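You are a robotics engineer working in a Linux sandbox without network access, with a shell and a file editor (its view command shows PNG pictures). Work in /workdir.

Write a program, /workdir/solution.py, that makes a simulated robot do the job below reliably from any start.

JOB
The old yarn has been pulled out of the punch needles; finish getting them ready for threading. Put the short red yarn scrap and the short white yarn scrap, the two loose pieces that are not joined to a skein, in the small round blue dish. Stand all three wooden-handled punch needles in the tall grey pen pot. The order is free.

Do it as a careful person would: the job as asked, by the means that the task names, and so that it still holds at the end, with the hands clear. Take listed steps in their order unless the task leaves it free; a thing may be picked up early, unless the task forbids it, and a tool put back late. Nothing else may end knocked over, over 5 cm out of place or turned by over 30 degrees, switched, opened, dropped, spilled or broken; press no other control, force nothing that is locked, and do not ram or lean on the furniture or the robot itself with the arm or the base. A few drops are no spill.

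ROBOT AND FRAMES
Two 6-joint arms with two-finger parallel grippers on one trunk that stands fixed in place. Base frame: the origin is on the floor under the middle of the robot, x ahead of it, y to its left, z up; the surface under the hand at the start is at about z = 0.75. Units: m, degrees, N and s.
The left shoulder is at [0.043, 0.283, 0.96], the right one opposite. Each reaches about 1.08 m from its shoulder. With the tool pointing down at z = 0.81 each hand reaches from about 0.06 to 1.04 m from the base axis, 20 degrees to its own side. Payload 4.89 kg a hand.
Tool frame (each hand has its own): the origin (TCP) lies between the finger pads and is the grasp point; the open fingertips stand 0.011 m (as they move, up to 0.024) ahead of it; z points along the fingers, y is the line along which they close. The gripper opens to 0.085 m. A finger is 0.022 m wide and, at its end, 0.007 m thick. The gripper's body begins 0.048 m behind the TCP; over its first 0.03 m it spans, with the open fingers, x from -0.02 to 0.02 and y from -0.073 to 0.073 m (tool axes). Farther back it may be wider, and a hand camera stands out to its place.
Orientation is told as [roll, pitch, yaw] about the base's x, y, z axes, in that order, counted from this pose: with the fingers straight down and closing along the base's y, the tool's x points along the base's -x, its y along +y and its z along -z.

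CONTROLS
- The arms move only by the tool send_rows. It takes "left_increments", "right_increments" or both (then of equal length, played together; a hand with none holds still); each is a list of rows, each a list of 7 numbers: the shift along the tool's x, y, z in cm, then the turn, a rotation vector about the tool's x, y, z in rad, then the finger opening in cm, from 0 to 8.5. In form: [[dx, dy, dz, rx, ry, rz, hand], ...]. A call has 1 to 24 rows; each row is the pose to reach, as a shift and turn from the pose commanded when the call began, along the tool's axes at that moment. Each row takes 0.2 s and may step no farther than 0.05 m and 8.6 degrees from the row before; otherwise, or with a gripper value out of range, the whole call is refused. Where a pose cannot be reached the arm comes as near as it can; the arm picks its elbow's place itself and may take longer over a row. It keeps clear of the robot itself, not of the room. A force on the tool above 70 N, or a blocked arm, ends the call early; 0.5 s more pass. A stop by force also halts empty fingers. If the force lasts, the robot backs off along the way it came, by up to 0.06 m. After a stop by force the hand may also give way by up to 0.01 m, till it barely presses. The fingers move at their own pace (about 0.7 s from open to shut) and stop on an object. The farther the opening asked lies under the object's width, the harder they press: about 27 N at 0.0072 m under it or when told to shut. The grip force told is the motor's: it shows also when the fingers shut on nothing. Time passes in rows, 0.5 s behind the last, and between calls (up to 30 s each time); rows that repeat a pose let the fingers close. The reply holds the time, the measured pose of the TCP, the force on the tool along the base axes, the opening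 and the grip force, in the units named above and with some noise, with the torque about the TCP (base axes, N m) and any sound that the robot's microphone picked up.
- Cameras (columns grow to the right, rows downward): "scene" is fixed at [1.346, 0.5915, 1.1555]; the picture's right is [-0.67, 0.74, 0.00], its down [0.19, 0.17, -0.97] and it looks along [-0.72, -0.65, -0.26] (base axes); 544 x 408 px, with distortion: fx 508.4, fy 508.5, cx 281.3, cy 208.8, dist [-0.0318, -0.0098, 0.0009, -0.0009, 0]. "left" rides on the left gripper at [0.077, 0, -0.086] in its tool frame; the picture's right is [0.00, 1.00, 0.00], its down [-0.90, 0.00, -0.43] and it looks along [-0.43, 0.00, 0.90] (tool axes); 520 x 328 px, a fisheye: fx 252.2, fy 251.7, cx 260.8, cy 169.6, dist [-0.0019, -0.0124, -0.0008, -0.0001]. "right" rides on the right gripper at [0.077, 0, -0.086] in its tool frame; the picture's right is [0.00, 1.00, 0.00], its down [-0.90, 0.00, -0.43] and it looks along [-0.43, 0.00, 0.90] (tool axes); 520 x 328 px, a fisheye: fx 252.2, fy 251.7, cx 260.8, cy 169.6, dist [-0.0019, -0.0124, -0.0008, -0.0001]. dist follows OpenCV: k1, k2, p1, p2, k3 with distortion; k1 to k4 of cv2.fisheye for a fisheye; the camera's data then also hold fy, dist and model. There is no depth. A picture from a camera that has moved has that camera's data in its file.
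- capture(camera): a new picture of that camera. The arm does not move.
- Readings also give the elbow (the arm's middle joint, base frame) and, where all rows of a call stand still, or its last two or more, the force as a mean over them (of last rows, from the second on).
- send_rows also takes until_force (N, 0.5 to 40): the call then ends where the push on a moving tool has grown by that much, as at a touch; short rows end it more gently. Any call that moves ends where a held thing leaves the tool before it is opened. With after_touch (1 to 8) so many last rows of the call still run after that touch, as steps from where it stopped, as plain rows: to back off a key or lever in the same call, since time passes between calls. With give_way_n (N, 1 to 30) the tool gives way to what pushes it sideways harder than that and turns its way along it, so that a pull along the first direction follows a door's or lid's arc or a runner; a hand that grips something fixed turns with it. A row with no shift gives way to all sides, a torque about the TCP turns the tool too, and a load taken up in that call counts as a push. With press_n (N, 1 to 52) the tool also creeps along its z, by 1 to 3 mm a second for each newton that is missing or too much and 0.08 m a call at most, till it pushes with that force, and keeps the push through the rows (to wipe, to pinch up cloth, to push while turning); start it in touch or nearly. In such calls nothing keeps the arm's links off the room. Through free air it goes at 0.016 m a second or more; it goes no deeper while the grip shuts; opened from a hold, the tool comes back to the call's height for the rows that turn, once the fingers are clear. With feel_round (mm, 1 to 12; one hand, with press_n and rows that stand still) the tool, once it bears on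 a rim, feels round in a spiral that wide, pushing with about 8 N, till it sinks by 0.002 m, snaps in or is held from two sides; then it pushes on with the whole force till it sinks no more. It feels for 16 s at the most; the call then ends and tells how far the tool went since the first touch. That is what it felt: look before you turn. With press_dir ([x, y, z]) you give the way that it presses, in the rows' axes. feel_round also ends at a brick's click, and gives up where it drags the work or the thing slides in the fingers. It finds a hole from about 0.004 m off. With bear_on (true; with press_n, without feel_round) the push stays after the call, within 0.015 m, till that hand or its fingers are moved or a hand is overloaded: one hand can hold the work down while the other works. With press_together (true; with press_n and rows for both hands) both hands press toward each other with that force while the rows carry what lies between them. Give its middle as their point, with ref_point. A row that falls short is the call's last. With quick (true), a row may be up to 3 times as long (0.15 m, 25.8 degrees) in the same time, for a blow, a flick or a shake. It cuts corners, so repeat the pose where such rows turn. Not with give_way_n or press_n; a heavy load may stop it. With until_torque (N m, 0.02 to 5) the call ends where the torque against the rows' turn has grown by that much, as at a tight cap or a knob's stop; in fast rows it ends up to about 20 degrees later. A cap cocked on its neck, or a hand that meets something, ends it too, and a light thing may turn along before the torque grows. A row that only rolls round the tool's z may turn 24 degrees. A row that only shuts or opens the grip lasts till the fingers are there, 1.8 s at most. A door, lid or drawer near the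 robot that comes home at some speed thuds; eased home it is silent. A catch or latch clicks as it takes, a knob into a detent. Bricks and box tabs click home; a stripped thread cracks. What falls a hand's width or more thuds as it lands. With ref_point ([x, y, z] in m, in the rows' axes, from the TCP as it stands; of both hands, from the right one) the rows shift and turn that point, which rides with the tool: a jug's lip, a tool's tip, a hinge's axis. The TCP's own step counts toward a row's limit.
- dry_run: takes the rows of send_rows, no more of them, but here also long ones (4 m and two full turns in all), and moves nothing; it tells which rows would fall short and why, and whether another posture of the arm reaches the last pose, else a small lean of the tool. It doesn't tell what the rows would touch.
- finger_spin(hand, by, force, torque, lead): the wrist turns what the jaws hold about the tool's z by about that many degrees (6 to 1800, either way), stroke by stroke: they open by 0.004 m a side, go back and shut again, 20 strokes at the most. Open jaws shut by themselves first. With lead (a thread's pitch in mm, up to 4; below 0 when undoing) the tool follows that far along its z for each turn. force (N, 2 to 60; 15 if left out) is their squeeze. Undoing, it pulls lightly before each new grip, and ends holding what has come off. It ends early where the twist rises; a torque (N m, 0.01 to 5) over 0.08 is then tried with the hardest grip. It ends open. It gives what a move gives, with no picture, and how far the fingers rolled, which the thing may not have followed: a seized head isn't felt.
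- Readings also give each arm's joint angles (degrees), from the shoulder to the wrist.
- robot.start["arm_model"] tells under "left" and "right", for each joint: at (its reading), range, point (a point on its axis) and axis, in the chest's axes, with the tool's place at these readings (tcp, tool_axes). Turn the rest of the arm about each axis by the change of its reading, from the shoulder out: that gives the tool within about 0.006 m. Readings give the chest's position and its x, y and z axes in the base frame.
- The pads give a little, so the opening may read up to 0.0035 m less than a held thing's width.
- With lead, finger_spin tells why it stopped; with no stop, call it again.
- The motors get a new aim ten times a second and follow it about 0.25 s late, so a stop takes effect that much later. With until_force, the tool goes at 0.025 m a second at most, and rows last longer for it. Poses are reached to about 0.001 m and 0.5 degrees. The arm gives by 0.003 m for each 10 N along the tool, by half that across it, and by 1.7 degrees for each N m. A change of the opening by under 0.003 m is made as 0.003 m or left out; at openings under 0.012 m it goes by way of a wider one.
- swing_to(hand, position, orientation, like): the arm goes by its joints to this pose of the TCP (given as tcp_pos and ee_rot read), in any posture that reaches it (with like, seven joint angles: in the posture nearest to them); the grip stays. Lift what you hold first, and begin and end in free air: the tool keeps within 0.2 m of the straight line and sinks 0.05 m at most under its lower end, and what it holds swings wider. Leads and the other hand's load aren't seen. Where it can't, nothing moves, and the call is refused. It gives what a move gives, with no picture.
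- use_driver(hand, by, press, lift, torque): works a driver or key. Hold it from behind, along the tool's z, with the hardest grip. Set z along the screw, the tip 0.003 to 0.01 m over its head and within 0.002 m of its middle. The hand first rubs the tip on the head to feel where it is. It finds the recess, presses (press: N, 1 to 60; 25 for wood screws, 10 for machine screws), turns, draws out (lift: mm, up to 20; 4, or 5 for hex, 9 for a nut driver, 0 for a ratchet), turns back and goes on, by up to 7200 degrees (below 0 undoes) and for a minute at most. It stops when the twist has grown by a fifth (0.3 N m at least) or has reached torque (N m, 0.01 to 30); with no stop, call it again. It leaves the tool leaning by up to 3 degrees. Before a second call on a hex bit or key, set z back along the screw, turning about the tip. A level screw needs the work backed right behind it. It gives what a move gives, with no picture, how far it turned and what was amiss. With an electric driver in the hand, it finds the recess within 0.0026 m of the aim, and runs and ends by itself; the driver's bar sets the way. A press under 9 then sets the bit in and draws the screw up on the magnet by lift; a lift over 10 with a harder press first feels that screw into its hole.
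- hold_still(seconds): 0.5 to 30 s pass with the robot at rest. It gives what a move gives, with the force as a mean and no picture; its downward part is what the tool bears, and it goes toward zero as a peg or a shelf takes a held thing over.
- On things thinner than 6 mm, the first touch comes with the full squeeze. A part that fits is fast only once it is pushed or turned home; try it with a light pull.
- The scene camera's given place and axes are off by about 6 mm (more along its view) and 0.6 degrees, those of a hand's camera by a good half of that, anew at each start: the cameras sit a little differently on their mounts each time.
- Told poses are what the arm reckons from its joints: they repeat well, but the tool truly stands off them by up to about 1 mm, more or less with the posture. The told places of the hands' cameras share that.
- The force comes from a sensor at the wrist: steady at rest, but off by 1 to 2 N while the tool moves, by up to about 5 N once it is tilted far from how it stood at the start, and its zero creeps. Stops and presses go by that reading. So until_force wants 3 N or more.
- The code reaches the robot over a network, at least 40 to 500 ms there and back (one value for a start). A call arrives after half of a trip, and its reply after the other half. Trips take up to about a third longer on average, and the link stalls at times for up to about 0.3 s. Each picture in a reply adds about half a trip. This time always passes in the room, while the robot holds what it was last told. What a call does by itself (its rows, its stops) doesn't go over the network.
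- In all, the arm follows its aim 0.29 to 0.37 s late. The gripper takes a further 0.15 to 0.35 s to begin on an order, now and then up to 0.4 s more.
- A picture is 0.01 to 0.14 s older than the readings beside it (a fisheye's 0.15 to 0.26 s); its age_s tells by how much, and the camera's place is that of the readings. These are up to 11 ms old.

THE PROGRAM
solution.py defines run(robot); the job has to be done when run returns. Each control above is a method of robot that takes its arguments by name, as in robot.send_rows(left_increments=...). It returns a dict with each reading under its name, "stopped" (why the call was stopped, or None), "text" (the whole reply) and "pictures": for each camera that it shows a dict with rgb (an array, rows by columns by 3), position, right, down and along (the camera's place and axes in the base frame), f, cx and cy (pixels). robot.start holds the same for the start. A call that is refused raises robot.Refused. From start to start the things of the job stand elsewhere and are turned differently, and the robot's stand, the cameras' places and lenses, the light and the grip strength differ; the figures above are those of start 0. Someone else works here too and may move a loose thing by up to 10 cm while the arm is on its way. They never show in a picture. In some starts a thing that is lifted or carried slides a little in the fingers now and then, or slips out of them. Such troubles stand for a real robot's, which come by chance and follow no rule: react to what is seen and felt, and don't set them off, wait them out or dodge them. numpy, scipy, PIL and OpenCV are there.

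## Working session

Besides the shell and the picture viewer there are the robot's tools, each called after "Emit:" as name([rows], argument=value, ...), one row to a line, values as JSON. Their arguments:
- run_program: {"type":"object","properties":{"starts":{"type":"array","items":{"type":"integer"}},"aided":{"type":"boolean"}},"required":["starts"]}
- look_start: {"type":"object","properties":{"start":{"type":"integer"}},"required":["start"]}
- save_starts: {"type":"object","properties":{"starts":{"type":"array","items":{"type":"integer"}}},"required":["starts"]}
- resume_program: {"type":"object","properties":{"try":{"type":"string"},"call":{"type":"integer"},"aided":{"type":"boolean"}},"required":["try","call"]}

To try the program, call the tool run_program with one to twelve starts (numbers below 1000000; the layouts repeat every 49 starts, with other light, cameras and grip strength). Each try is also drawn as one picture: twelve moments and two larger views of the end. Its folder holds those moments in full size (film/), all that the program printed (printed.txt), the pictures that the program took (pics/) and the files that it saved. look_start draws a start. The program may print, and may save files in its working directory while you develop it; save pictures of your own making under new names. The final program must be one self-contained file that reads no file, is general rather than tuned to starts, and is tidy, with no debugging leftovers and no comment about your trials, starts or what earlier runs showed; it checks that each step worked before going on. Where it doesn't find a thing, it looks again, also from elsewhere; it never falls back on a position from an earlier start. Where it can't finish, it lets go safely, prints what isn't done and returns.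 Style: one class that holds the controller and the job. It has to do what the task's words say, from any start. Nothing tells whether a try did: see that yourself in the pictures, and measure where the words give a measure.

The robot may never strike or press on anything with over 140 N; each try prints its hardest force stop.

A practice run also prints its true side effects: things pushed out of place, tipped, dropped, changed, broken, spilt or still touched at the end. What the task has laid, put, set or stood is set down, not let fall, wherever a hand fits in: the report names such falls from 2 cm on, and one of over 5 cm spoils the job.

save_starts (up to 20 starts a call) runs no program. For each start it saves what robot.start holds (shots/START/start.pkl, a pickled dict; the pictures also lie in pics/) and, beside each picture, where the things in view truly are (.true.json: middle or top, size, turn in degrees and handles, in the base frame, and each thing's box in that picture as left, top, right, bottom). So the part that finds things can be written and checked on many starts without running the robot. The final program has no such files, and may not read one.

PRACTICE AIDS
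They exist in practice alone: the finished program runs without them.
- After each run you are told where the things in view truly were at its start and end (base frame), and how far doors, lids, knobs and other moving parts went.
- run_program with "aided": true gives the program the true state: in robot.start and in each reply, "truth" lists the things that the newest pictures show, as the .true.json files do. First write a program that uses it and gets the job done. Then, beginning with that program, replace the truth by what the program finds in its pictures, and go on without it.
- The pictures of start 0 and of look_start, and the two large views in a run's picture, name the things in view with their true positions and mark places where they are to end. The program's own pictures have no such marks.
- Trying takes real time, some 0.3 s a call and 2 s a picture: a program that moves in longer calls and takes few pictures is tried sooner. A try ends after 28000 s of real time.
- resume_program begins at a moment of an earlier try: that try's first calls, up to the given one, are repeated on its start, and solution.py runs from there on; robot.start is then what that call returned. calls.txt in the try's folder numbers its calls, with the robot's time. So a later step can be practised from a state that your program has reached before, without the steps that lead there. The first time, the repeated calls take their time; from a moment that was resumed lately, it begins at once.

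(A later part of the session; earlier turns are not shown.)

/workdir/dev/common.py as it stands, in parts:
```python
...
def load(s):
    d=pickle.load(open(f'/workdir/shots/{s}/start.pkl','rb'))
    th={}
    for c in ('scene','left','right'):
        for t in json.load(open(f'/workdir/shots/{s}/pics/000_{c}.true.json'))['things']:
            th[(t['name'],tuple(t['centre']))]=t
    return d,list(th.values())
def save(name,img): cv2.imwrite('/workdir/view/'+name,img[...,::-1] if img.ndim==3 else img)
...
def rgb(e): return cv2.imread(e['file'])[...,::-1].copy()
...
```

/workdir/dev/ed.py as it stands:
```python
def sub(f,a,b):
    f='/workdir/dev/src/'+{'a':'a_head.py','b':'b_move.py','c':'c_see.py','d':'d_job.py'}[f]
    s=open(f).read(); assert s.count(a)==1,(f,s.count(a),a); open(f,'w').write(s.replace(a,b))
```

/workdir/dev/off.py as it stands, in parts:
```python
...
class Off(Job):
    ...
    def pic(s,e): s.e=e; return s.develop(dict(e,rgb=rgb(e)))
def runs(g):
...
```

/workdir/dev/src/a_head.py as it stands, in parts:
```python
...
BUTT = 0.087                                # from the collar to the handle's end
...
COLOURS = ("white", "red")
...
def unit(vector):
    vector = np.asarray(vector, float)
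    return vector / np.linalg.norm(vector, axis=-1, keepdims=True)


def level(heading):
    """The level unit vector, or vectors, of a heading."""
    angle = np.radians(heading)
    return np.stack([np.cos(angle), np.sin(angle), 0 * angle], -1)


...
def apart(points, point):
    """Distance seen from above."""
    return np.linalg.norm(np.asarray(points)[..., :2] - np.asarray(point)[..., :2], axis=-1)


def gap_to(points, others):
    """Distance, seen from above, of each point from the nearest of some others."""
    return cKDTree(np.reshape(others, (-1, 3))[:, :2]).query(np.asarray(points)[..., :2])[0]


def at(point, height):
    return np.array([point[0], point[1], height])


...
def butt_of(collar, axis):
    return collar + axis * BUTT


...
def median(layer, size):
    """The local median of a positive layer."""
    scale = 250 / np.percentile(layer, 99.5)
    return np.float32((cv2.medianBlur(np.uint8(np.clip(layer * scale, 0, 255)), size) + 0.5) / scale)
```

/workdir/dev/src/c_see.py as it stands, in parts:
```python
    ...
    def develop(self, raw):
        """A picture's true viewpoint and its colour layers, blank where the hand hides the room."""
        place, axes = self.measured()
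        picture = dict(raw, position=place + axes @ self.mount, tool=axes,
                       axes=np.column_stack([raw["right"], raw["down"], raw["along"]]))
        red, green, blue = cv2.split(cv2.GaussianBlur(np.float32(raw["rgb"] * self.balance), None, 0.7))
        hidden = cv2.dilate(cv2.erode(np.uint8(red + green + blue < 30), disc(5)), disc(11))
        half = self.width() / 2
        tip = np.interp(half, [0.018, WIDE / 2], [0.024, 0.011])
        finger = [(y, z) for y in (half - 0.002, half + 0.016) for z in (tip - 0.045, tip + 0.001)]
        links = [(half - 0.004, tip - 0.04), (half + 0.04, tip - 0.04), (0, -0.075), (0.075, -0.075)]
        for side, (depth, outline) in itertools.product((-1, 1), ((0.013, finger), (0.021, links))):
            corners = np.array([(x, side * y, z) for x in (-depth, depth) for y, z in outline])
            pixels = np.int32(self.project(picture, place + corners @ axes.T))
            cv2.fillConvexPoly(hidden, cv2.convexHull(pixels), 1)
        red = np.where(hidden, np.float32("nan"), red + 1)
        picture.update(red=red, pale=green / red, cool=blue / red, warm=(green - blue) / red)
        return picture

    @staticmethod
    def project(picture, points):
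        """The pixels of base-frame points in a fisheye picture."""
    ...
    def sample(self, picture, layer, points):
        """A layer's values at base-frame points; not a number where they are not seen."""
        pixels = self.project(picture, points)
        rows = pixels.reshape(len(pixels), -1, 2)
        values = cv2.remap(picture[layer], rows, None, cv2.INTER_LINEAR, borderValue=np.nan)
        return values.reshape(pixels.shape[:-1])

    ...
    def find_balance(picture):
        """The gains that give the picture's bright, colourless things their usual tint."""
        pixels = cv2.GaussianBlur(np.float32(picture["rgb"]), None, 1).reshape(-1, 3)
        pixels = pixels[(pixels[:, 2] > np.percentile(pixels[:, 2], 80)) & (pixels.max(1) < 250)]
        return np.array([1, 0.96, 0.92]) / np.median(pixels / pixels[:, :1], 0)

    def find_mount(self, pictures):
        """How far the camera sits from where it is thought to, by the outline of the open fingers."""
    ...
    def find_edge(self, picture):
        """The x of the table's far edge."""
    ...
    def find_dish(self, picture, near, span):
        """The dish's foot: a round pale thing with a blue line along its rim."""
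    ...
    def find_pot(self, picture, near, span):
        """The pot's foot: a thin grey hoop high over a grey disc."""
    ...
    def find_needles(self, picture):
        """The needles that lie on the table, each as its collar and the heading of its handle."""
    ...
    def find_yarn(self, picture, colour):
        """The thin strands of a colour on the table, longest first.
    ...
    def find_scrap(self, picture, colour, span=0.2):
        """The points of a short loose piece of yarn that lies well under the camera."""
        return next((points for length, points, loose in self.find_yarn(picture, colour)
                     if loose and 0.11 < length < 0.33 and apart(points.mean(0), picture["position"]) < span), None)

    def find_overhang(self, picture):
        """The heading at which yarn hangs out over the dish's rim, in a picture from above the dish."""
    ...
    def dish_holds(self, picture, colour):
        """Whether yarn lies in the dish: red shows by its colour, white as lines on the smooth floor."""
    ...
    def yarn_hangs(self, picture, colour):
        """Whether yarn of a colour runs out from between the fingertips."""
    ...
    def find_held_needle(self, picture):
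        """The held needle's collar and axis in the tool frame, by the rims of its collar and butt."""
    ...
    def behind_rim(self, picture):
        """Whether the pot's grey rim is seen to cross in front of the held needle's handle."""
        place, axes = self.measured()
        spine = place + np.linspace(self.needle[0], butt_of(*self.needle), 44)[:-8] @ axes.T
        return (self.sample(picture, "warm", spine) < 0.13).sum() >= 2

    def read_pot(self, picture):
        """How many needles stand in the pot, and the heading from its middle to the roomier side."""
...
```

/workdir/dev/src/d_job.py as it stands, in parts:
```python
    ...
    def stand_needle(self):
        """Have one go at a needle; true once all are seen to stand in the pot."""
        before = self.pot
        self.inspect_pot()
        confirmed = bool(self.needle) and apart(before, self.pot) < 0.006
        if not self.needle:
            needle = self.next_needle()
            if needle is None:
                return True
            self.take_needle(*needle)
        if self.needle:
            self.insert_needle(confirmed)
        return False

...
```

View /workdir/view/a.png

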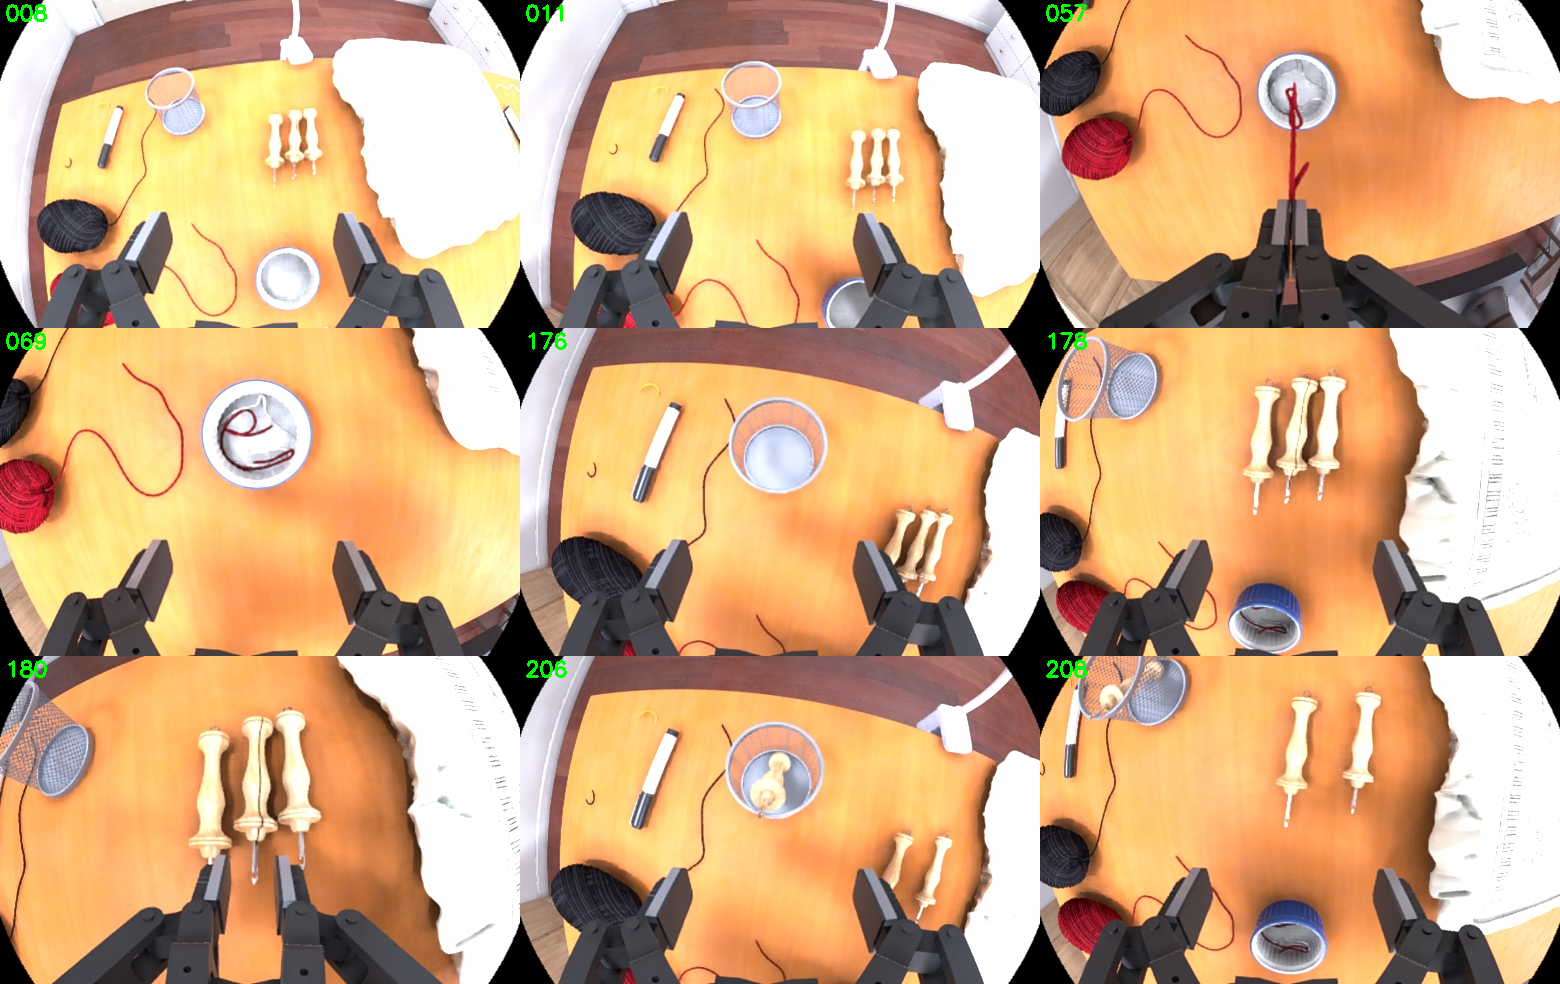

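```bash
cd /workdir; ls shots | tr '\n' ' '; echo; cat > dev/expo.py <<'EOF'
import cv2,numpy as np,glob,re
seen={}
for f in glob.glob('/workdir/runs/*/pics/000_left.png')+glob.glob('/workdir/shots/*/pics/000_left.png'):
    s=int(re.findall(r'(\d+)/pics',f)[0]); seen[s]=f
rows=[]
for s,f in seen.items():
    im=cv2.imread(f)[...,::-1].astype(float); sm=cv2.GaussianBlur(im,None,1); r,g,b=sm.transpose(2,0,1)
    t=(g-b>0.15*r)&(r>70)&(b<.62*r)
    ok=t&(r<245)
    noise=np.median(abs(im-cv2.GaussianBlur(im,None,1.0))[t][:,1])
    gr=np.percentile(abs(cv2.Laplacian(im[...,1],cv2.CV_64F)),99.7)/np.median(g[t])
    rows.append((s,(r[t]>250).mean(),np.median(g[t]),np.median((g/r)[ok]),np.median((b/r)[ok]),noise,gr,'runs' in f))
rows=np.array(rows); np.save('/workdir/dev/expo.npy',rows)
np.set_printoptions(suppress=True,linewidth=200,precision=2)
print(len(rows))
for i,n in ((1,'clip'),(2,'G'),(3,'g/r'),(4,'b/r'),(5,'noise'),(6,'sharp')):
    o=rows[np.argsort(rows[:,i])]
    print(n,np.percentile(rows[:,i],[0,5,25,50,75,95,100]))
    print('  low ',[(int(x[0]),round(float(x[i]),2),'r'*int(x[7])) for x in o[:6]])
    print('  high',[(int(x[0]),round(float(x[i]),2),'r'*int(x[7])) for x in o[::-1][:8]])
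EOF
python dev/expo.py 2>/dev/null; cat dev/wrap.py
```

```text
0 1 10 11 12 13 14 15 16 17 18 19 196 197 198 199 2 20 200 201 202 203 204 205 206 207 208 209 21 210 211 212 213 214 215 22 23 24 25 255 256 257 258 259 26 260 261 262 263 264 265 266 267 268 269 27 270 271 272 273 274 28 29 294 295 296 297 298 299 3 300 301 302 303 314 315 316 317 318 319 320 321 322 323 343 344 346 350 351 354 356 357 361 362 363 364 365 366 367 368 369 370 371 372 4 5 6 7 8 9 
198
clip [0.   0.   0.   0.01 0.16 0.68 0.9 ]
  low  [(410, 0.0, 'r'), (416, 0.0, 'r'), (412, 0.0, 'r'), (118, 0.0, 'r'), (104, 0.0, 'r'), (122, 0.0, 'r')]
  high [(31, 0.9, 'r'), (213, 0.78, ''), (980, 0.73, 'r'), (260, 0.72, ''), (17, 0.71, ''), (205, 0.71, ''), (12, 0.7, ''), (168, 0.69, 'r')]
G [ 89.48 109.97 123.94 135.16 144.8  161.11 231.67]
  low  [(346, 89.48, ''), (410, 92.1, 'r'), (118, 94.72, 'r'), (262, 98.45, ''), (366, 102.82, ''), (70, 103.68, 'r')]
  high [(31, 231.67, 'r'), (260, 175.71, ''), (398, 170.33, 'r'), (205, 166.64, ''), (411, 166.44, 'r'), (212, 166.01, ''), (213, 165.15, ''), (168, 162.22, 'r')]
g/r [0.54 0.57 0.59 0.6  0.62 0.64 0.7 ]
  low  [(1, 0.54, ''), (148, 0.54, 'r'), (2, 0.55, ''), (396, 0.56, 'r'), (197, 0.56, ''), (123, 0.56, 'r')]
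  high [(122, 0.7, 'r'), (354, 0.68, ''), (31, 0.67, 'r'), (256, 0.65, ''), (212, 0.65, ''), (15, 0.65, ''), (399, 0.64, 'r'), (107, 0.64, 'r')]
b/r [0.25 0.27 0.29 0.31 0.33 0.35 0.44]
  low  [(148, 0.25, 'r'), (1, 0.26, ''), (1007, 0.26, 'r'), (208, 0.26, ''), (396, 0.27, 'r'), (445, 0.27, 'r')]
  high [(31, 0.44, 'r'), (122, 0.41, 'r'), (354, 0.39, ''), (321, 0.37, ''), (212, 0.37, ''), (302, 0.37, ''), (204, 0.36, ''), (256, 0.36, '')]
noise [0.47 0.53 0.64 0.79 1.07 1.35 1.43]
  low  [(323, 0.47, ''), (406, 0.49, 'r'), (259, 0.51, ''), (0, 0.51, ''), (155, 0.52, 'r'), (362, 0.52, '')]
  high [(209, 1.43, ''), (296, 1.43, ''), (53, 1.41, 'r'), (204, 1.4, ''), (418, 1.38, 'r'), (407, 1.38, 'r'), (412, 1.37, 'r'), (12, 1.37, '')]
sharp [0.24 0.3  0.46 0.61 0.87 1.42 1.77]
  low  [(98, 0.24, 'r'), (354, 0.24, ''), (76, 0.25, 'r'), (406, 0.26, 'r'), (8, 0.27, ''), (14, 0.27, '')]
  high [(56, 1.77, 'r'), (297, 1.72, ''), (18, 1.68, ''), (122, 1.65, 'r'), (32, 1.64, 'r'), (320, 1.58, ''), (343, 1.55, ''), (19, 1.53, '')]


import pickle, inspect, time
np.set_printoptions(precision=4, suppress=True)
class Dev(Job):
    def __init__(s, robot):
        super().__init__(robot); s.data=[]; s.T={}; s.note(robot.start.get('truth',[]),'start'); s.log=[]
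    def note(s,truth,tag):
        for n in set(t['name'] for t in truth):
            new=[t for t in truth if t['name']==n]
            if n=='punch needle':
                new=sorted({t['size'][0]:t for t in s.T.get(n,[])+new}.values(),key=lambda t:t['size'][0])
            for a,b in zip(s.T.get(n,[]),new):
                d=np.subtract(b['centre'],a['centre'])
                if n!='yarn skein' and np.linalg.norm(d)>0.004 and abs(d[2])<0.002 and b['centre'][2]<0.805: print('MOVED',n,a['centre'],b['centre'],a.get('yaw'),b.get('yaw'),'t',s.reading['t'],len(s.data),tag)
            s.T[n]=new
    def look(s):
        r=s.robot.capture(camera='left'); p=r['pictures']['left']
        tag='/'.join(f.function for f in inspect.stack(0)[1:5] if f.function not in('view','look','repeat','run','inspect','<module>'))
        s.note(r.get('truth',[]),tag)
        s.data.append(dict({k:v for k,v in p.items() if k!='rgb'},tag=tag,truth=dict(s.T),pose=s.measured(),width=s.width(),hand='left',mount=s.mount,needle=s.needle,pot=s.pot,dish=s.dish,stood=s.stood,t=s.reading['t']))
        return s.develop(p)
    def move(s,*a,**k):
        try: return super().move(*a,**k)
        finally:
            r=s.reading; s.log.append((inspect.stack(0)[1].function,{k:v for k,v in r.items() if k not in('pictures','text','truth')}))
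            ex=[(k,r[k]) for k in r if k not in s.robot.start and not any(w in k for w in('mean force','joints allow','stops so far','stopped in','hardest press'))]
            if ex: print('t',r['t'],ex)
def run(robot):
    j=Dev(robot)
    try: j.run()
    finally: pickle.dump(j.data,open('data.pkl','wb')); pickle.dump(j.log,open('log.pkl','wb'))
def _hold(s,picture,*a):
    old=s.needle
    try: return Job.check_hold(s,picture,*a)
    finally:
        if s.needle is not old: print('t',s.reading['t'],'refit',s.quality)
Dev.check_hold=_hold
```

```bash
cd /workdir; cat > dev/declip.py <<'EOF'
import cv2,numpy as np,sys
np.set_printoptions(suppress=True,linewidth=200,precision=2)
fs=['runs/026_start31/pics/%s_left.png'%k for k in('011','069','208')]+['runs/025_start980/pics/011_left.png']
for f in fs:
    im=cv2.GaussianBlur(np.float32(cv2.imread(f)[...,::-1]),None,1.5); r,g,b=cv2.split(im)
    t=(g-b>.2*r)&(r>90)
    t=cv2.erode(np.uint8(t),np.ones((15,15)))>0
    print(f)
    for lo in range(80,256,12):
        m=t&(g>=lo)&(g<lo+12)
        if m.sum()>50: print('  ',m.sum(),np.median(im[m],0),'b/g %.2f sd %.3f'%(np.median((b/g)[m]),np.std((b/g)[m])))
im=cv2.imread('runs/026_start31/pics/208_left.png')[...,::-1]
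print(im[95,235:285:2])
im=cv2.imread('runs/026_start31/pics/011_left.png')[...,::-1]
print(im[165,325:350:1])
EOF
python dev/declip.py 2>/dev/null | awk '{printf "%s%s", $0, (/^ ?\[/ ? " " : "\n")}'
```

```text
runs/026_start31/pics/011_left.png
   198 [228.17 135.    76.49] b/g 0.56 sd 0.029
   421 [242.23 147.15  83.92] b/g 0.57 sd 0.030
   964 [252.71 158.88  92.84] b/g 0.58 sd 0.035
   1470 [254.46 169.69  99.4 ] b/g 0.59 sd 0.031
   1422 [254.58 181.94 105.69] b/g 0.58 sd 0.031
   1621 [254.65 194.48 113.14] b/g 0.58 sd 0.030
   3161 [254.67 207.01 120.38] b/g 0.58 sd 0.030
   6861 [254.67 219.91 126.74] b/g 0.58 sd 0.031
   18410 [254.71 229.96 133.6 ] b/g 0.58 sd 0.031
   10018 [254.73 240.69 143.13] b/g 0.59 sd 0.035
   659 [254.78 250.15 157.58] b/g 0.63 sd 0.035
runs/026_start31/pics/069_left.png
   202 [204.3  124.31  70.61] b/g 0.57 sd 0.017
   500 [221.06 134.76  76.68] b/g 0.57 sd 0.019
   2386 [250.26 148.79  83.91] b/g 0.56 sd 0.020
   8659 [254.69 158.68  90.23] b/g 0.57 sd 0.022
   7374 [254.73 169.51  97.52] b/g 0.58 sd 0.023
   8077 [254.74 182.85 104.54] b/g 0.57 sd 0.027
   12568 [254.72 194.54 111.26] b/g 0.57 sd 0.029
   18744 [254.73 206.6  120.12] b/g 0.58 sd 0.032
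   15426 [254.73 217.51 128.93] b/g 0.59 sd 0.029
   14245 [254.7  230.48 139.25] b/g 0.60 sd 0.032
   7199 [254.67 239.49 149.55] b/g 0.63 sd 0.051
   1170 [254.62 250.78 187.35] b/g 0.75 sd 0.028
runs/026_start31/pics/208_left.png
   752 [146.33  86.36  46.2 ] b/g 0.54 sd 0.012
   1030 [166.6   98.88  53.55] b/g 0.54 sd 0.022
   1789 [185.88 110.82  61.61] b/g 0.56 sd 0.020
   3551 [207.8  123.35  68.53] b/g 0.56 sd 0.019
   4957 [225.76 134.37  75.31] b/g 0.56 sd 0.023
   6144 [242.13 145.94  83.33] b/g 0.57 sd 0.022
   7344 [254.51 157.95  90.41] b/g 0.58 sd 0.022
   5259 [254.72 169.57  99.95] b/g 0.59 sd 0.026
   6843 [254.7  183.37 108.18] b/g 0.59 sd 0.032
   14796 [254.72 195.06 114.01] b/g 0.58 sd 0.035
   15950 [254.74 203.91 124.01] b/g 0.61 sd 0.026
   966 [254.58 217.39 152.29] b/g 0.70 sd 0.052
   510 [254.54 226.69 169.84] b/g 0.75 sd 0.010
runs/025_start980/pics/011_left.png
   396 [170.58  87.3   44.5 ] b/g 0.51 sd 0.033
   738 [182.97  98.65  50.96] b/g 0.52 sd 0.030
   1854 [199.33 112.35  56.27] b/g 0.51 sd 0.032
   14953 [213.97 123.85  62.4 ] b/g 0.50 sd 0.026
   39587 [229.35 135.7   68.9 ] b/g 0.51 sd 0.025
   22598 [239.35 143.12  75.02] b/g 0.52 sd 0.029
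   653 [248.49 152.96  82.97] b/g 0.54 sd 0.028
[[255 169 104]  [255 164 103]  [252 158 100]  [246 153  97]  [240 149  94]  [234 159 105]  [255 245 191]  [255 254 202]  [254 255 217]  [255 255 240]  [255 255 234]  [253 252 220]  [255 255 241]  [255 255 230]  [254 254 205]  [255 254 203]  [200 151 103]  [180 106  56]  [193 112  59]  [227 135  74]  [255 154  86]  [254 154  84]  [254 153  84]  [254 156  86]  [255 162  89]] [[255 177 104]  [255 171 100]  [253 166  97]  [246 161  95]  [247 178 116]  [255 214 157]  [255 252 206]  [255 255 224]  [255 254 236]  [255 255 249]  [255 255 254]  [255 255 255]  [255 255 255]  [255 255 255]  [255 255 253]  [255 255 245]  [255 255 228]  [255 232 188]  [229 167 114]  [204 127  71]  [205 125  67]  [203 122  66]  [199 119  64]  [195 117  63]  [189 115  64]] 
```

Emit:
save_starts(starts=[1470,1471,1472,1473,1474,1475,1476,1477,1478,1479,1480,1481,1482,1483,1484,1485,1486,1487,1488,1489])

```text
shots/1470: start.pkl, pics/000_scene.true.json, pics/000_right.true.json, pics/000_left.true.json
shots/1471: start.pkl, pics/000_scene.true.json, pics/000_right.true.json, pics/000_left.true.json
shots/1472: start.pkl, pics/000_scene.true.json, pics/000_right.true.json, pics/000_left.true.json
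shots/1473: start.pkl, pics/000_scene.true.json, pics/000_right.true.json, pics/000_left.true.json
shots/1474: start.pkl, pics/000_scene.true.json, pics/000_right.true.json, pics/000_left.true.json
shots/1475: start.pkl, pics/000_scene.true.json, pics/000_right.true.json, pics/000_left.true.json
shots/1476: start.pkl, pics/000_scene.true.json, pics/000_right.true.json, pics/000_left.true.json
shots/1477: start.pkl, pics/000_scene.true.json, pics/000_right.true.json, pics/000_left.true.json
shots/1478: start.pkl, pics/000_scene.true.json, pics/000_right.true.json, pics/000_left.true.json
shots/1479: start.pkl, pics/000_scene.true.json, pics/000_right.true.json, pics/000_left.true.json
shots/1480: start.pkl, pics/000_scene.true.json, pics/000_right.true.json, pics/000_left.true.json
shots/1481: start.pkl, pics/000_scene.true.json, pics/000_right.true.json, pics/000_left.true.json
shots/1482: start.pkl, pics/000_scene.true.json, pics/000_right.true.json, pics/000_left.true.json
shots/1483: start.pkl, pics/000_scene.true.json, pics/000_right.true.json, pics/000_left.true.json
shots/1484: start.pkl, pics/000_scene.true.json, pics/000_right.true.json, pics/000_left.true.json
shots/1485: start.pkl, pics/000_scene.true.json, pics/000_right.true.json, pics/000_left.true.json
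shots/1486: start.pkl, pics/000_scene.true.json, pics/000_right.true.json, pics/000_left.true.json
shots/1487: start.pkl, pics/000_scene.true.json, pics/000_right.true.json, pics/000_left.true.json
shots/1488: start.pkl, pics/000_scene.true.json, pics/000_right.true.json, pics/000_left.true.json
shots/1489: start.pkl, pics/000_scene.true.json, pics/000_right.true.json, pics/000_left.true.json
```

```bash
cd /workdir/dev; cp -r src src_bak2; cp ../solution.py solution_v2.py; python expo.py 2>/dev/null | sed -n 1,7p; cat > bal.py <<'EOF'
from common import *
import re
np.set_printoptions(suppress=True,linewidth=200,precision=3)
seen={}
for d in sorted(glob.glob('/workdir/runs/0[12]*_start*')):
    F=[f for f in sorted(glob.glob(d+'/pics/*left.png')) if '/000_' not in f]
    if len(F)>3 and json.load(open(F[1][:-4]+'.json'))['along'][0]>.25: seen[int(d.split('start')[1])]=F[1]
def old(px):
    p=px[(px[:,2]>np.percentile(px[:,2],80))&(px.max(1)<250)]
    return np.median(p/p[:,:1],0),len(p)
def new(px):
    p=px[(px.max(1)<250)&(px.min(1)>.7*px.max(1))]
    p=p[p[:,2]>np.percentile(p[:,2],50)]
    return np.median(p/p[:,:1],0),len(p)
def new2(px):
    p=px[(px.max(1)<250)&(px.min(1)>.7*px.max(1))&(px.min(1)>100)]
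    return np.median(p/p[:,:1],0),len(p)
R=[]
for s,f in seen.items():
    px=cv2.GaussianBlur(np.float32(cv2.imread(f)[...,::-1]),None,1).reshape(-1,3)
    r,g,b=px.T; t=(g-b>.2*r)&(r>80); bg=np.median((b/g)[t]); gr=np.median((g/r)[t&(r<248)])
    o,n,n2=old(px),new(px),new2(px)
    R.append([s,gr,bg,*o[0][1:],o[1],*n[0][1:],n[1],*n2[0][1:],n2[1]])
R=np.array(R); print(len(R)); ok=R[:,0]!=31
print('raw',R[ok,1:3].mean(0),R[ok,1:3].std(0))
for k in (3,6,9):
    gr=R[:,1]/R[:,k]*.96; bg=R[:,2]/(R[:,k+1]/R[:,k])*.92/.96
    print(k,'white',R[ok,k:k+2].mean(0),'gr',gr[ok].mean(),gr[ok].std(),'bg',bg[ok].mean(),bg[ok].std(),bg[ok].min(),bg[ok].max(),'n',np.sort(R[:,k+2])[:6],'31:',gr[~ok],bg[~ok])
print(R[~ok]); print(R[R[:,0]==122])
EOF
python bal.py 2>/dev/null
```

```text
218
clip [0.   0.   0.   0.01 0.16 0.68 0.9 ]
  low  [(410, 0.0, 'r'), (416, 0.0, 'r'), (412, 0.0, 'r'), (118, 0.0, 'r'), (104, 0.0, 'r'), (122, 0.0, 'r')]
  high [(31, 0.9, 'r'), (213, 0.78, ''), (1482, 0.77, ''), (980, 0.73, 'r'), (260, 0.72, ''), (17, 0.71, ''), (205, 0.71, ''), (12, 0.7, '')]
G [ 89.48 110.86 123.94 135.11 144.8  161.11 231.67]
  low  [(346, 89.48, ''), (410, 92.1, 'r'), (118, 94.72, 'r'), (262, 98.45, ''), (366, 102.82, ''), (70, 103.68, 'r')]
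  high [(31, 231.67, 'r'), (260, 175.71, ''), (398, 170.33, 'r'), (205, 166.64, ''), (411, 166.44, 'r'), (1482, 166.12, ''), (212, 166.01, ''), (213, 165.15, '')]
91
raw [0.592 0.509] [0.027 0.027]
3 white [0.965 0.921] gr 0.5888532432263244 0.009181361384229855 bg 0.5116676070518087 0.012046940986181033 0.4848393391653154 0.5406344976051157 n [    0.  9116.  9854. 11817. 12101. 13275.] 31: [nan] [nan]
6 white [0.962 0.921] gr 0.5905214051672233 0.009838005339623566 bg 0.5099615830784556 0.011020188506228764 0.4854987922996509 0.5346638643669431 n [15859. 22312. 23595. 24180. 24334. 24527.] 31: [0.671] [0.543]
9 white [0.958 0.92 ] gr 0.5929308777283685 0.010128898602143523 bg 0.5082976706586122 0.010520507618461197 0.47956565371422805 0.5310598217955574 n [13410. 27715. 28318. 29422. 29455. 30432.] 31: [0.676] [0.545]
[[   31.        0.689     0.592       nan       nan     0.        0.986     1.03  15859.        0.977     1.018 13410.   ]]
[[  122.        0.691     0.58      1.131     1.206 34112.        1.129     1.208 39237.        1.128     1.208 42393.   ]]
```

```bash
cd /workdir/dev; nproc; for d in $(ls -d ../runs/0* | sed 's/_start.*//' | uniq); do echo -n "$d:$(ls $d*/data.pkl 2>/dev/null | wc -l) "; done; echo; python - <<'EOF'
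from off import *
import collections
for r,j,es in runs('018*'):
    print(r,[ (i,e['tag'][:22]) for i,e in enumerate(es)]); break
W=[];T=[]
for r,j,es in runs('018*'):
    for e in es:
        if e['tag'].startswith('confirm_needle'):
            p=j.pic(e)
            for c,h in j.find_needles(p):
                sp=np.linspace(c,c+level(h)*BUTT,12); pa,co=j.sample(p,'pale',sp),j.sample(p,'cool',sp); rd=j.sample(p,'red',sp)
                W+=list(zip((co/pa)[rd<240],1/pa[rd<240]))
W=np.array(W); print(np.nanpercentile(W,[5,25,50,75,95],axis=0))
EOF
```

```text
2
../runs/003:0 ../runs/004:0 ../runs/005:0 ../runs/006:3 ../runs/007:8 ../runs/008:12 ../runs/009:2 ../runs/010:12 ../runs/011:8 ../runs/012:12 ../runs/017:10 ../runs/018:10 ../runs/019:6 ../runs/020:8 ../runs/021:8 ../runs/022:8 ../runs/023:8 ../runs/024:4 ../runs/025:0 ../runs/026:0 
018_start119 [(0, 'calibrate/survey'), (1, 'calibrate/survey'), (2, 'survey'), (3, 'survey'), (4, 'stow_scrap'), (5, 'lift_scrap/stow_scrap'), (6, 'lift_scrap/stow_scrap'), (7, 'coil_scrap/stow_scrap'), (8, 'stow_scrap'), (9, 'inspect_dish/stow_scra'), (10, 'stow_scrap'), (11, 'lift_scrap/stow_scrap'), (12, 'lift_scrap/stow_scrap'), (13, 'coil_scrap/stow_scrap'), (14, 'stow_scrap'), (15, 'inspect_dish/stow_scra'), (16, 'inspect_pot/stand_need'), (17, 'stand_needle'), (18, 'confirm_needle/take_ne'), (19, 'insert_needle/stand_ne'), (20, 'insert_needle/stand_ne'), (21, 'insert_needle/stand_ne'), (22, 'inspect_pot/stand_need'), (23, 'stand_needle'), (24, 'confirm_needle/take_ne'), (25, 'insert_needle/stand_ne'), (26, 'insert_needle/stand_ne'), (27, 'insert_needle/stand_ne'), (28, 'inspect_pot/stand_need'), (29, 'stand_needle'), (30, 'confirm_needle/take_ne'), (31, 'insert_needle/stand_ne'), (32, 'insert_needle/stand_ne'), (33, 'insert_needle/stand_ne'),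 (34, 'inspect_pot/stand_need'), (35, 'stand_needle')]
[[0.69 1.19]
 [0.72 1.22]
 [0.75 1.25]
 [0.78 1.28]
 [0.82 1.31]]
```

```bash
cd /workdir/dev; cat > reg.py <<'EOF'
"""reg.py <glob> <gain|ref>: detectors on brightened pictures against the cached results"""
from off import *
import off,os,collections,warnings
warnings.simplefilter('ignore')
from multiprocessing import Pool
REF=sys.argv[2]=='ref'; target=None if sys.argv[2] in('ref','1') else float(sys.argv[2]); only=sys.argv[3].split(',') if len(sys.argv)>3 else None
def gain_of(es):
    if target is None: return 1
    im=np.float32(rgb(es[1])); r,g,b=cv2.split(im); return target/np.median(g[(g-b>.2*r)&(r>80)])
def one(a):
    r,j,es=a; k=gain_of(es); out={}
    img=lambda e: np.uint8(np.clip(rgb(e)*k,0,255))
    j.balance=j.find_balance(dict(rgb=img(es[1])))
    def pic(e): j.e=e; j.pot,j.dish,j.needle,j.stood=e['pot'],e['dish'],e['needle'],e['stood']; return j.develop(dict(e,rgb=img(e)))
    def put(i,n,f):
        if only is None or n in only: out[i,n]=f()
    m=lambda x: None if x is None else x.mean(0)
    put(1,'mount',lambda:j.find_mount([pic(es[0]),pic(es[1])])); put(1,'edge',lambda:j.find_edge(pic(es[1])))
    if only is None or {'red','over','close'}&set(only):
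        sc=j.find_scrap(pic(es[3]),'red',.3)
        if sc is not None: j.skein_yarn=[q for e in es[2:4] for L,p,_ in j.find_yarn(pic(e),'red') if L>.07 and np.median(gap_to(p,sc))>.02 for q in p]
    col='white'; n=0
    for i,e in enumerate(es):
        t=e['tag']; p=pic(e); n=n+1 if es[i-1]['tag']==t else 0
        if t=='stow_scrap': put(i,col,lambda:m(j.find_scrap(p,col)))
        elif t.startswith('lift') and n==0: put(i,'close',lambda:bool(gap_to(e['pose'][0]-e['pose'][1][:,0]*.02,[q for _,s,_ in j.find_yarn(p,col) for q in s])<.012))
        elif t.startswith('lift'): put(i,'hangs',lambda:bool(j.yarn_hangs(p,col))); put(i,'nohang',lambda:bool(j.yarn_hangs(p,'white' if col=='red' else 'red')))
        elif t.startswith('coil'): put(i,'hangs',lambda:bool(j.yarn_hangs(p,col))); put(i,'dish',lambda:j.find_dish(p,j.dish,.06))
        elif t.startswith('inspect_dish'):
            put(i,'dish',lambda:j.find_dish(p,j.dish,.06)); put(i,'holds',lambda:np.array([j.dish_holds(p,c) for c in COLOURS],float)); put(i,'over',lambda:j.find_overhang(p)); col='red'
        elif t.startswith('inspect_pot'):
            put(i,'pot',lambda:j.find_pot(p,j.pot,.06)); j.pot=es[i+1]['pot']; put(i,'count',lambda:j.read_pot(p)[0])
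        elif t.startswith(('stand_needle','next_needle','confirm_needle')):
            put(i,'needles',lambda:np.array(sorted([np.r_[c[1],c[0],h/1000].tolist() for c,h in j.find_needles(p) if apart(c,j.pot)>.04 and (t[0]!='c' or apart(c,e['pose'][0]+unit(at(e['pose'][1][:,2],0))*.045)<.015)])))
        elif t.startswith('insert') and n<2:
            put(i,'held',lambda:(lambda h:h and butt_of(*h))(j.find_held_needle(p)))
            if n==0: put(i,'pot',lambda:j.find_pot(p,j.pot,.06))
        elif t.startswith('insert'): put(i,'behind',lambda:bool(j.behind_rim(p)))
    return r,k,out
def same(a,b):
    if a is None or b is None: return a is None and b is None
    return np.shape(a)==np.shape(b) and np.allclose(a,b,atol=.004)
with Pool(2) as P: res=P.map(one,list(runs(sys.argv[1])),1)
os.makedirs('ref',exist_ok=True); bad=collections.Counter(); tot=collections.Counter()
for r,k,out in res:
    if REF: pickle.dump(out,open(f'ref/{r}.pkl','wb')); continue
    ref=pickle.load(open(f'ref/{r}.pkl','rb')); d=[]
    for key,v in out.items():
        tot[key[1]]+=1
        if not same(v,ref[key]):
            bad[key[1]]+=1; w=ref[key]
            d.append(f'{key[0]}{key[1]}:'+('none' if v is None else 'new' if w is None else f'{len(v)}/{len(w)}' if np.shape(v)!=np.shape(w) else '%.3f'%np.abs(np.subtract(v,w,dtype=float)).max()))
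    print(r,'%.2f'%k,' '.join(d))
print({n:f'{bad[n]}/{tot[n]}' for n in tot})
EOF
time python reg.py '018*' ref; time python reg.py '018*' 230 | tail -1;  python reg.py '018*' 70 | tail -11
```

```text
multiprocessing.pool.RemoteTraceback: 
"""
Traceback (most recent call last):
  File "/workdir/dev/reg.py", line 30, in one
    put(i,'dish',lambda:j.find_dish(p,j.dish,.06)); put(i,'holds',lambda:np.array([j.dish_holds(p,c) for c in COLOURS],float)); put(i,'over',lambda:j.find_overhang(p)); col='red'
    ~~~^^^^^^^^^^^^^^^^^^^^^^^^^^^^^^^^^^^^^^^^^^^
  File "/workdir/dev/reg.py", line 16, in put
    if only is None or n in only: out[i,n]=f()
                                           ~^^
  File "/workdir/dev/reg.py", line 30, in <lambda>
    put(i,'dish',lambda:j.find_dish(p,j.dish,.06)); put(i,'holds',lambda:np.array([j.dish_holds(p,c) for c in COLOURS],float)); put(i,'over',lambda:j.find_overhang(p)); col='red'
                        ~~~~~~~~~~~^^^^^^^^^^^^^^
  File "<string>", line 408, in find_dish
  File "<string>", line 76, in at
TypeError: 'NoneType' object is not subscriptable
"""

The above exception was the direct cause of the following exception:

Traceback (most recent call last):
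  File "/workdir/dev/reg.py", line 43, in <module>
    with Pool(2) as P: res=P.map(one,list(runs(sys.argv[1])),1)
                           ~~~~~^^^^^^^^^^^^^^^^^^^^^^^^^^^^^^^
TypeError: 'NoneType' object is not subscriptable

real	0m34.560s
user	1m0.566s
sys	0m2.903s
multiprocessing.pool.RemoteTraceback: 
"""
Traceback (most recent call last):
  File "/workdir/dev/reg.py", line 30, in one
    put(i,'dish',lambda:j.find_dish(p,j.dish,.06)); put(i,'holds',lambda:np.array([j.dish_holds(p,c) for c in COLOURS],float)); put(i,'over',lambda:j.find_overhang(p)); col='red'
    ~~~^^^^^^^^^^^^^^^^^^^^^^^^^^^^^^^^^^^^^^^^^^^
  File "/workdir/dev/reg.py", line 16, in put
    if only is None or n in only: out[i,n]=f()
                                           ~^^
  File "/workdir/dev/reg.py", line 30, in <lambda>
    put(i,'dish',lambda:j.find_dish(p,j.dish,.06)); put(i,'holds',lambda:np.array([j.dish_holds(p,c) for c in COLOURS],float)); put(i,'over',lambda:j.find_overhang(p)); col='red'
                        ~~~~~~~~~~~^^^^^^^^^^^^^^
  File "<string>", line 408, in find_dish
  File "<string>", line 76, in at
TypeError: 'NoneType' object is not subscriptable
"""

The above exception was the direct cause of the following exception:

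Traceback (most recent call last):
  File "/workdir/dev/reg.py", line 43, in <module>
    with Pool(2) as P: res=P.map(one,list(runs(sys.argv[1])),1)
                           ~~~~~^^^^^^^^^^^^^^^^^^^^^^^^^^^^^^^
TypeError: 'NoneType' object is not subscriptable

real	0m30.918s
user	0m51.644s
sys	0m1.760s
multiprocessing.pool.RemoteTraceback: 
"""
Traceback (most recent call last):
  File "/workdir/dev/reg.py", line 30, in one
    put(i,'dish',lambda:j.find_dish(p,j.dish,.06)); put(i,'holds',lambda:np.array([j.dish_holds(p,c) for c in COLOURS],float)); put(i,'over',lambda:j.find_overhang(p)); col='red'
    ~~~^^^^^^^^^^^^^^^^^^^^^^^^^^^^^^^^^^^^^^^^^^^
  File "/workdir/dev/reg.py", line 16, in put
    if only is None or n in only: out[i,n]=f()
                                           ~^^
  File "/workdir/dev/reg.py", line 30, in <lambda>
    put(i,'dish',lambda:j.find_dish(p,j.dish,.06)); put(i,'holds',lambda:np.array([j.dish_holds(p,c) for c in COLOURS],float)); put(i,'over',lambda:j.find_overhang(p)); col='red'
                        ~~~~~~~~~~~^^^^^^^^^^^^^^
  File "<string>", line 408, in find_dish
  File "<string>", line 76, in at
TypeError: 'NoneType' object is not subscriptable
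"""

The above exception was the direct cause of the following exception:

Traceback (most recent call last):
  File "/workdir/dev/reg.py", line 43, in <module>
    with Pool(2) as P: res=P.map(one,list(runs(sys.argv[1])),1)
                           ~~~~~^^^^^^^^^^^^^^^^^^^^^^^^^^^^^^^
TypeError: 'NoneType' object is not subscriptable
```

```bash
cd /workdir/dev; sed -i "s/        t=e\['tag'\]; p=pic(e); n=n+1 if es\[i-1\]\['tag'\]==t else 0/&\n        if t.startswith('inspect_dish') and j.dish is None or t.startswith('inspect_pot') and (j.pot is None or i+1==len(es)): continue/" reg.py; ( time python reg.py '01[78]*' ref; python reg.py '018*' 230 | tail -1;  python reg.py '018*' 70 | tail -11 ) 2>&1 | tail -20 | cut -c1-400
```

```text
{}

real	1m16.878s
user	2m18.766s
sys	0m7.340s
{'mount': '2/10', 'edge': '6/10', 'white': '5/20', 'close': '12/20', 'hangs': '24/40', 'nohang': '0/20', 'dish': '24/40', 'holds': '12/20', 'over': '4/20', 'red': '7/20', 'pot': '42/70', 'count': '29/40', 'needles': '59/70', 'held': '45/60', 'behind': '19/30'}
018_start119 0.67 
018_start14 0.69 
018_start168 0.49 
018_start204 0.53 
018_start214 0.56 
018_start217 0.51 
018_start26 0.62 
018_start262 0.85 
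018_start266 0.49 
018_start350 0.72 
{'mount': '0/10', 'edge': '0/10', 'white': '0/20', 'close': '0/20', 'hangs': '0/40', 'nohang': '0/20', 'dish': '0/40', 'holds': '0/20', 'over': '0/20', 'red': '0/20', 'pot': '0/70', 'count': '0/40', 'needles': '0/70', 'held': '0/60', 'behind': '0/30'}
```

```bash
cd /workdir/dev; python reg.py '018*' 185 2>&1| tail -1; cat > /tmp/e.py <<'EOF'
import sys; sys.path.insert(0,'/workdir/dev')
from ed import *
sub('c','''        red, green, blue = cv2.split(cv2.GaussianBlur(np.float32(raw["rgb"] * self.balance), None, 0.7))
''','''        red, green, blue = self.true_colours(raw["rgb"])
''')
sub('c','''    @staticmethod
    def project(''','''    def true_colours(self, rgb):
        """Red, green and blue without the cast. Overexposed red is made up as on the table, wood or white."""
        sensed = cv2.GaussianBlur(np.float32(rgb), None, 0.7)
        red, green, blue = cv2.split(np.float32(sensed * self.balance))
        usual = np.float32(green * np.interp(blue / (green + 1), (0.56, 0.73, 0.96), (1.69, 1.26, 1.04)))
        return np.where(sensed[..., 0] > 248, np.maximum(red, usual), red), green, blue

    @staticmethod
    def project(''')
sub('c','''        pixels = pixels[(pixels[:, 2] > np.percentile(pixels[:, 2], 80)) & (pixels.max(1) < 250)]
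''','''        least, most = pixels.min(1), pixels.max(1)
        pixels = pixels[(least > 0.7 * most) & (most > 0.5 * np.median(most)) & (most < 250)]
''')
EOF
python /tmp/e.py; for g in 1 185 230; do python reg.py '018*' $g 2>&1| tail -11 | cut -c1-400; done
```

```text
{'mount': '0/10', 'edge': '1/10', 'white': '1/20', 'close': '2/20', 'hangs': '4/40', 'nohang': '0/20', 'dish': '4/40', 'holds': '2/20', 'over': '4/20', 'red': '2/20', 'pot': '9/70', 'count': '19/40', 'needles': '31/70', 'held': '23/60', 'behind': '4/30'}
018_start119 1.00 
018_start14 1.00 
018_start168 1.00 
018_start204 1.00 
018_start214 1.00 
018_start217 1.00 
018_start26 1.00 
018_start262 1.00 
018_start266 1.00 
018_start350 1.00 
{'mount': '0/10', 'edge': '0/10', 'white': '0/20', 'close': '0/20', 'hangs': '0/40', 'nohang': '0/20', 'dish': '0/40', 'holds': '0/20', 'over': '0/20', 'red': '0/20', 'pot': '0/70', 'count': '0/40', 'needles': '0/70', 'held': '0/60', 'behind': '0/30'}
018_start119 1.76 4white:none 5close:1.000 15over:new 16count:1.000 17needles:2/3 18needles:0/1 27behind:1.000 29needles:0/1 30needles:0/1 32held:none 34count:1.000
018_start14 1.81 4white:none 17needles:1/3 18needles:0/1 23needles:1/2 24needles:0/1 25held:0.006 29needles:0/1 30needles:0/1
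018_start168 1.28 
018_start204 1.39 
018_start214 1.48 17count:1.000 18needles:1/3 19needles:0/1 20held:0.006 24needles:1/2 30needles:0/1 31needles:0/1
018_start217 1.36 
018_start26 1.65 29held:0.005 33needles:0.179 34needles:0/1
018_start262 2.26 17needles:0.018 18needles:0/1 19held:0.006 23needles:1/2 24needles:0/1 25held:0.006 29needles:0/1 30needles:0/1 31held:0.005 34count:1.000
018_start266 1.30 4white:none 25held:0.005
018_start350 1.91 4white:none 5close:1.000 17needles:1/3 18needles:0/1 22count:1.000 24needles:0/1 28count:1.000 29needles:0/1 30needles:0.007 34count:2.000
{'mount': '0/10', 'edge': '0/10', 'white': '4/20', 'close': '2/20', 'hangs': '0/40', 'nohang': '0/20', 'dish': '0/40', 'holds': '0/20', 'over': '1/20', 'red': '0/20', 'pot': '0/70', 'count': '7/40', 'needles': '28/70', 'held': '8/60', 'behind': '1/30'}
018_start119 2.19 1mount:0.014 4white:none 5close:1.000 10red:none 15over:new 16count:1.000 17needles:0/3 18needles:0/1 19pot:none 23needles:1/2 24needles:0/1 28count:1.000 29needles:0/1 30needles:0/1 31pot:none 32held:none 34pot:none 34count:2.000
018_start14 2.25 4white:none 5close:1.000 10red:none 16count:1.000 17needles:0/3 18needles:0/1 22count:1.000 23needles:0/2 24needles:0/1 29needles:0/1 30needles:0/1
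018_start168 1.60 4white:none 17needles:2/3 19held:0.006 23needles:1/2 25held:0.006 29needles:0/1 30needles:0/1 31held:0.005 34count:1.000
018_start204 1.73 4white:none 17needles:1/3 23needles:0.009 29needles:0/1 30needles:0/1 34count:1.000
018_start214 1.84 6close:1.000 11red:0.006 17count:1.000 18needles:0/3 19needles:0/1 24needles:0/2 25needles:0/1 29count:1.000 30needles:0/1 31needles:0/1 35count:2.000
018_start217 1.69 4white:none 17needles:1/3 18needles:0/1 23needles:1/2 24needles:0/1 28count:1.000 29needles:0/1 30needles:0/1 34count:2.000
018_start26 2.05 1mount:0.014 4white:none 21needles:1/3 22needles:0/1 23held:0.006 26count:2.000 27needles:1/2 28needles:0/1 33needles:0/1 34needles:0/1 35held:0.005 38count:1.000
018_start262 2.80 4white:none 16count:1.000 17needles:0/3 18needles:0/1 19held:0.006 23needles:0/2 24needles:0/1 25held:0.006 28count:1.000 29needles:0/1 30needles:0/1 34count:2.000
018_start266 1.62 4white:none 17needles:1/3 18needles:0/1 19held:0.005 23needles:1/2 25held:0.005 29needles:0/1 30needles:0/1 31held:0.007 34count:1.000
018_start350 2.37 4white:none 5close:1.000 17needles:0/3 18needles:0/1 22count:1.000 23needles:0/2 24needles:0/1 28count:2.000 29needles:0/1 30needles:0/1 32held:none 34count:2.000
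{'mount': '2/10', 'edge': '0/10', 'white': '9/20', 'close': '4/20', 'hangs': '0/40', 'nohang': '0/20', 'dish': '0/40', 'holds': '0/20', 'over': '1/20', 'red': '3/20', 'pot': '3/70', 'count': '21/40', 'needles': '55/70', 'held': '12/60', 'behind': '0/30'}
```

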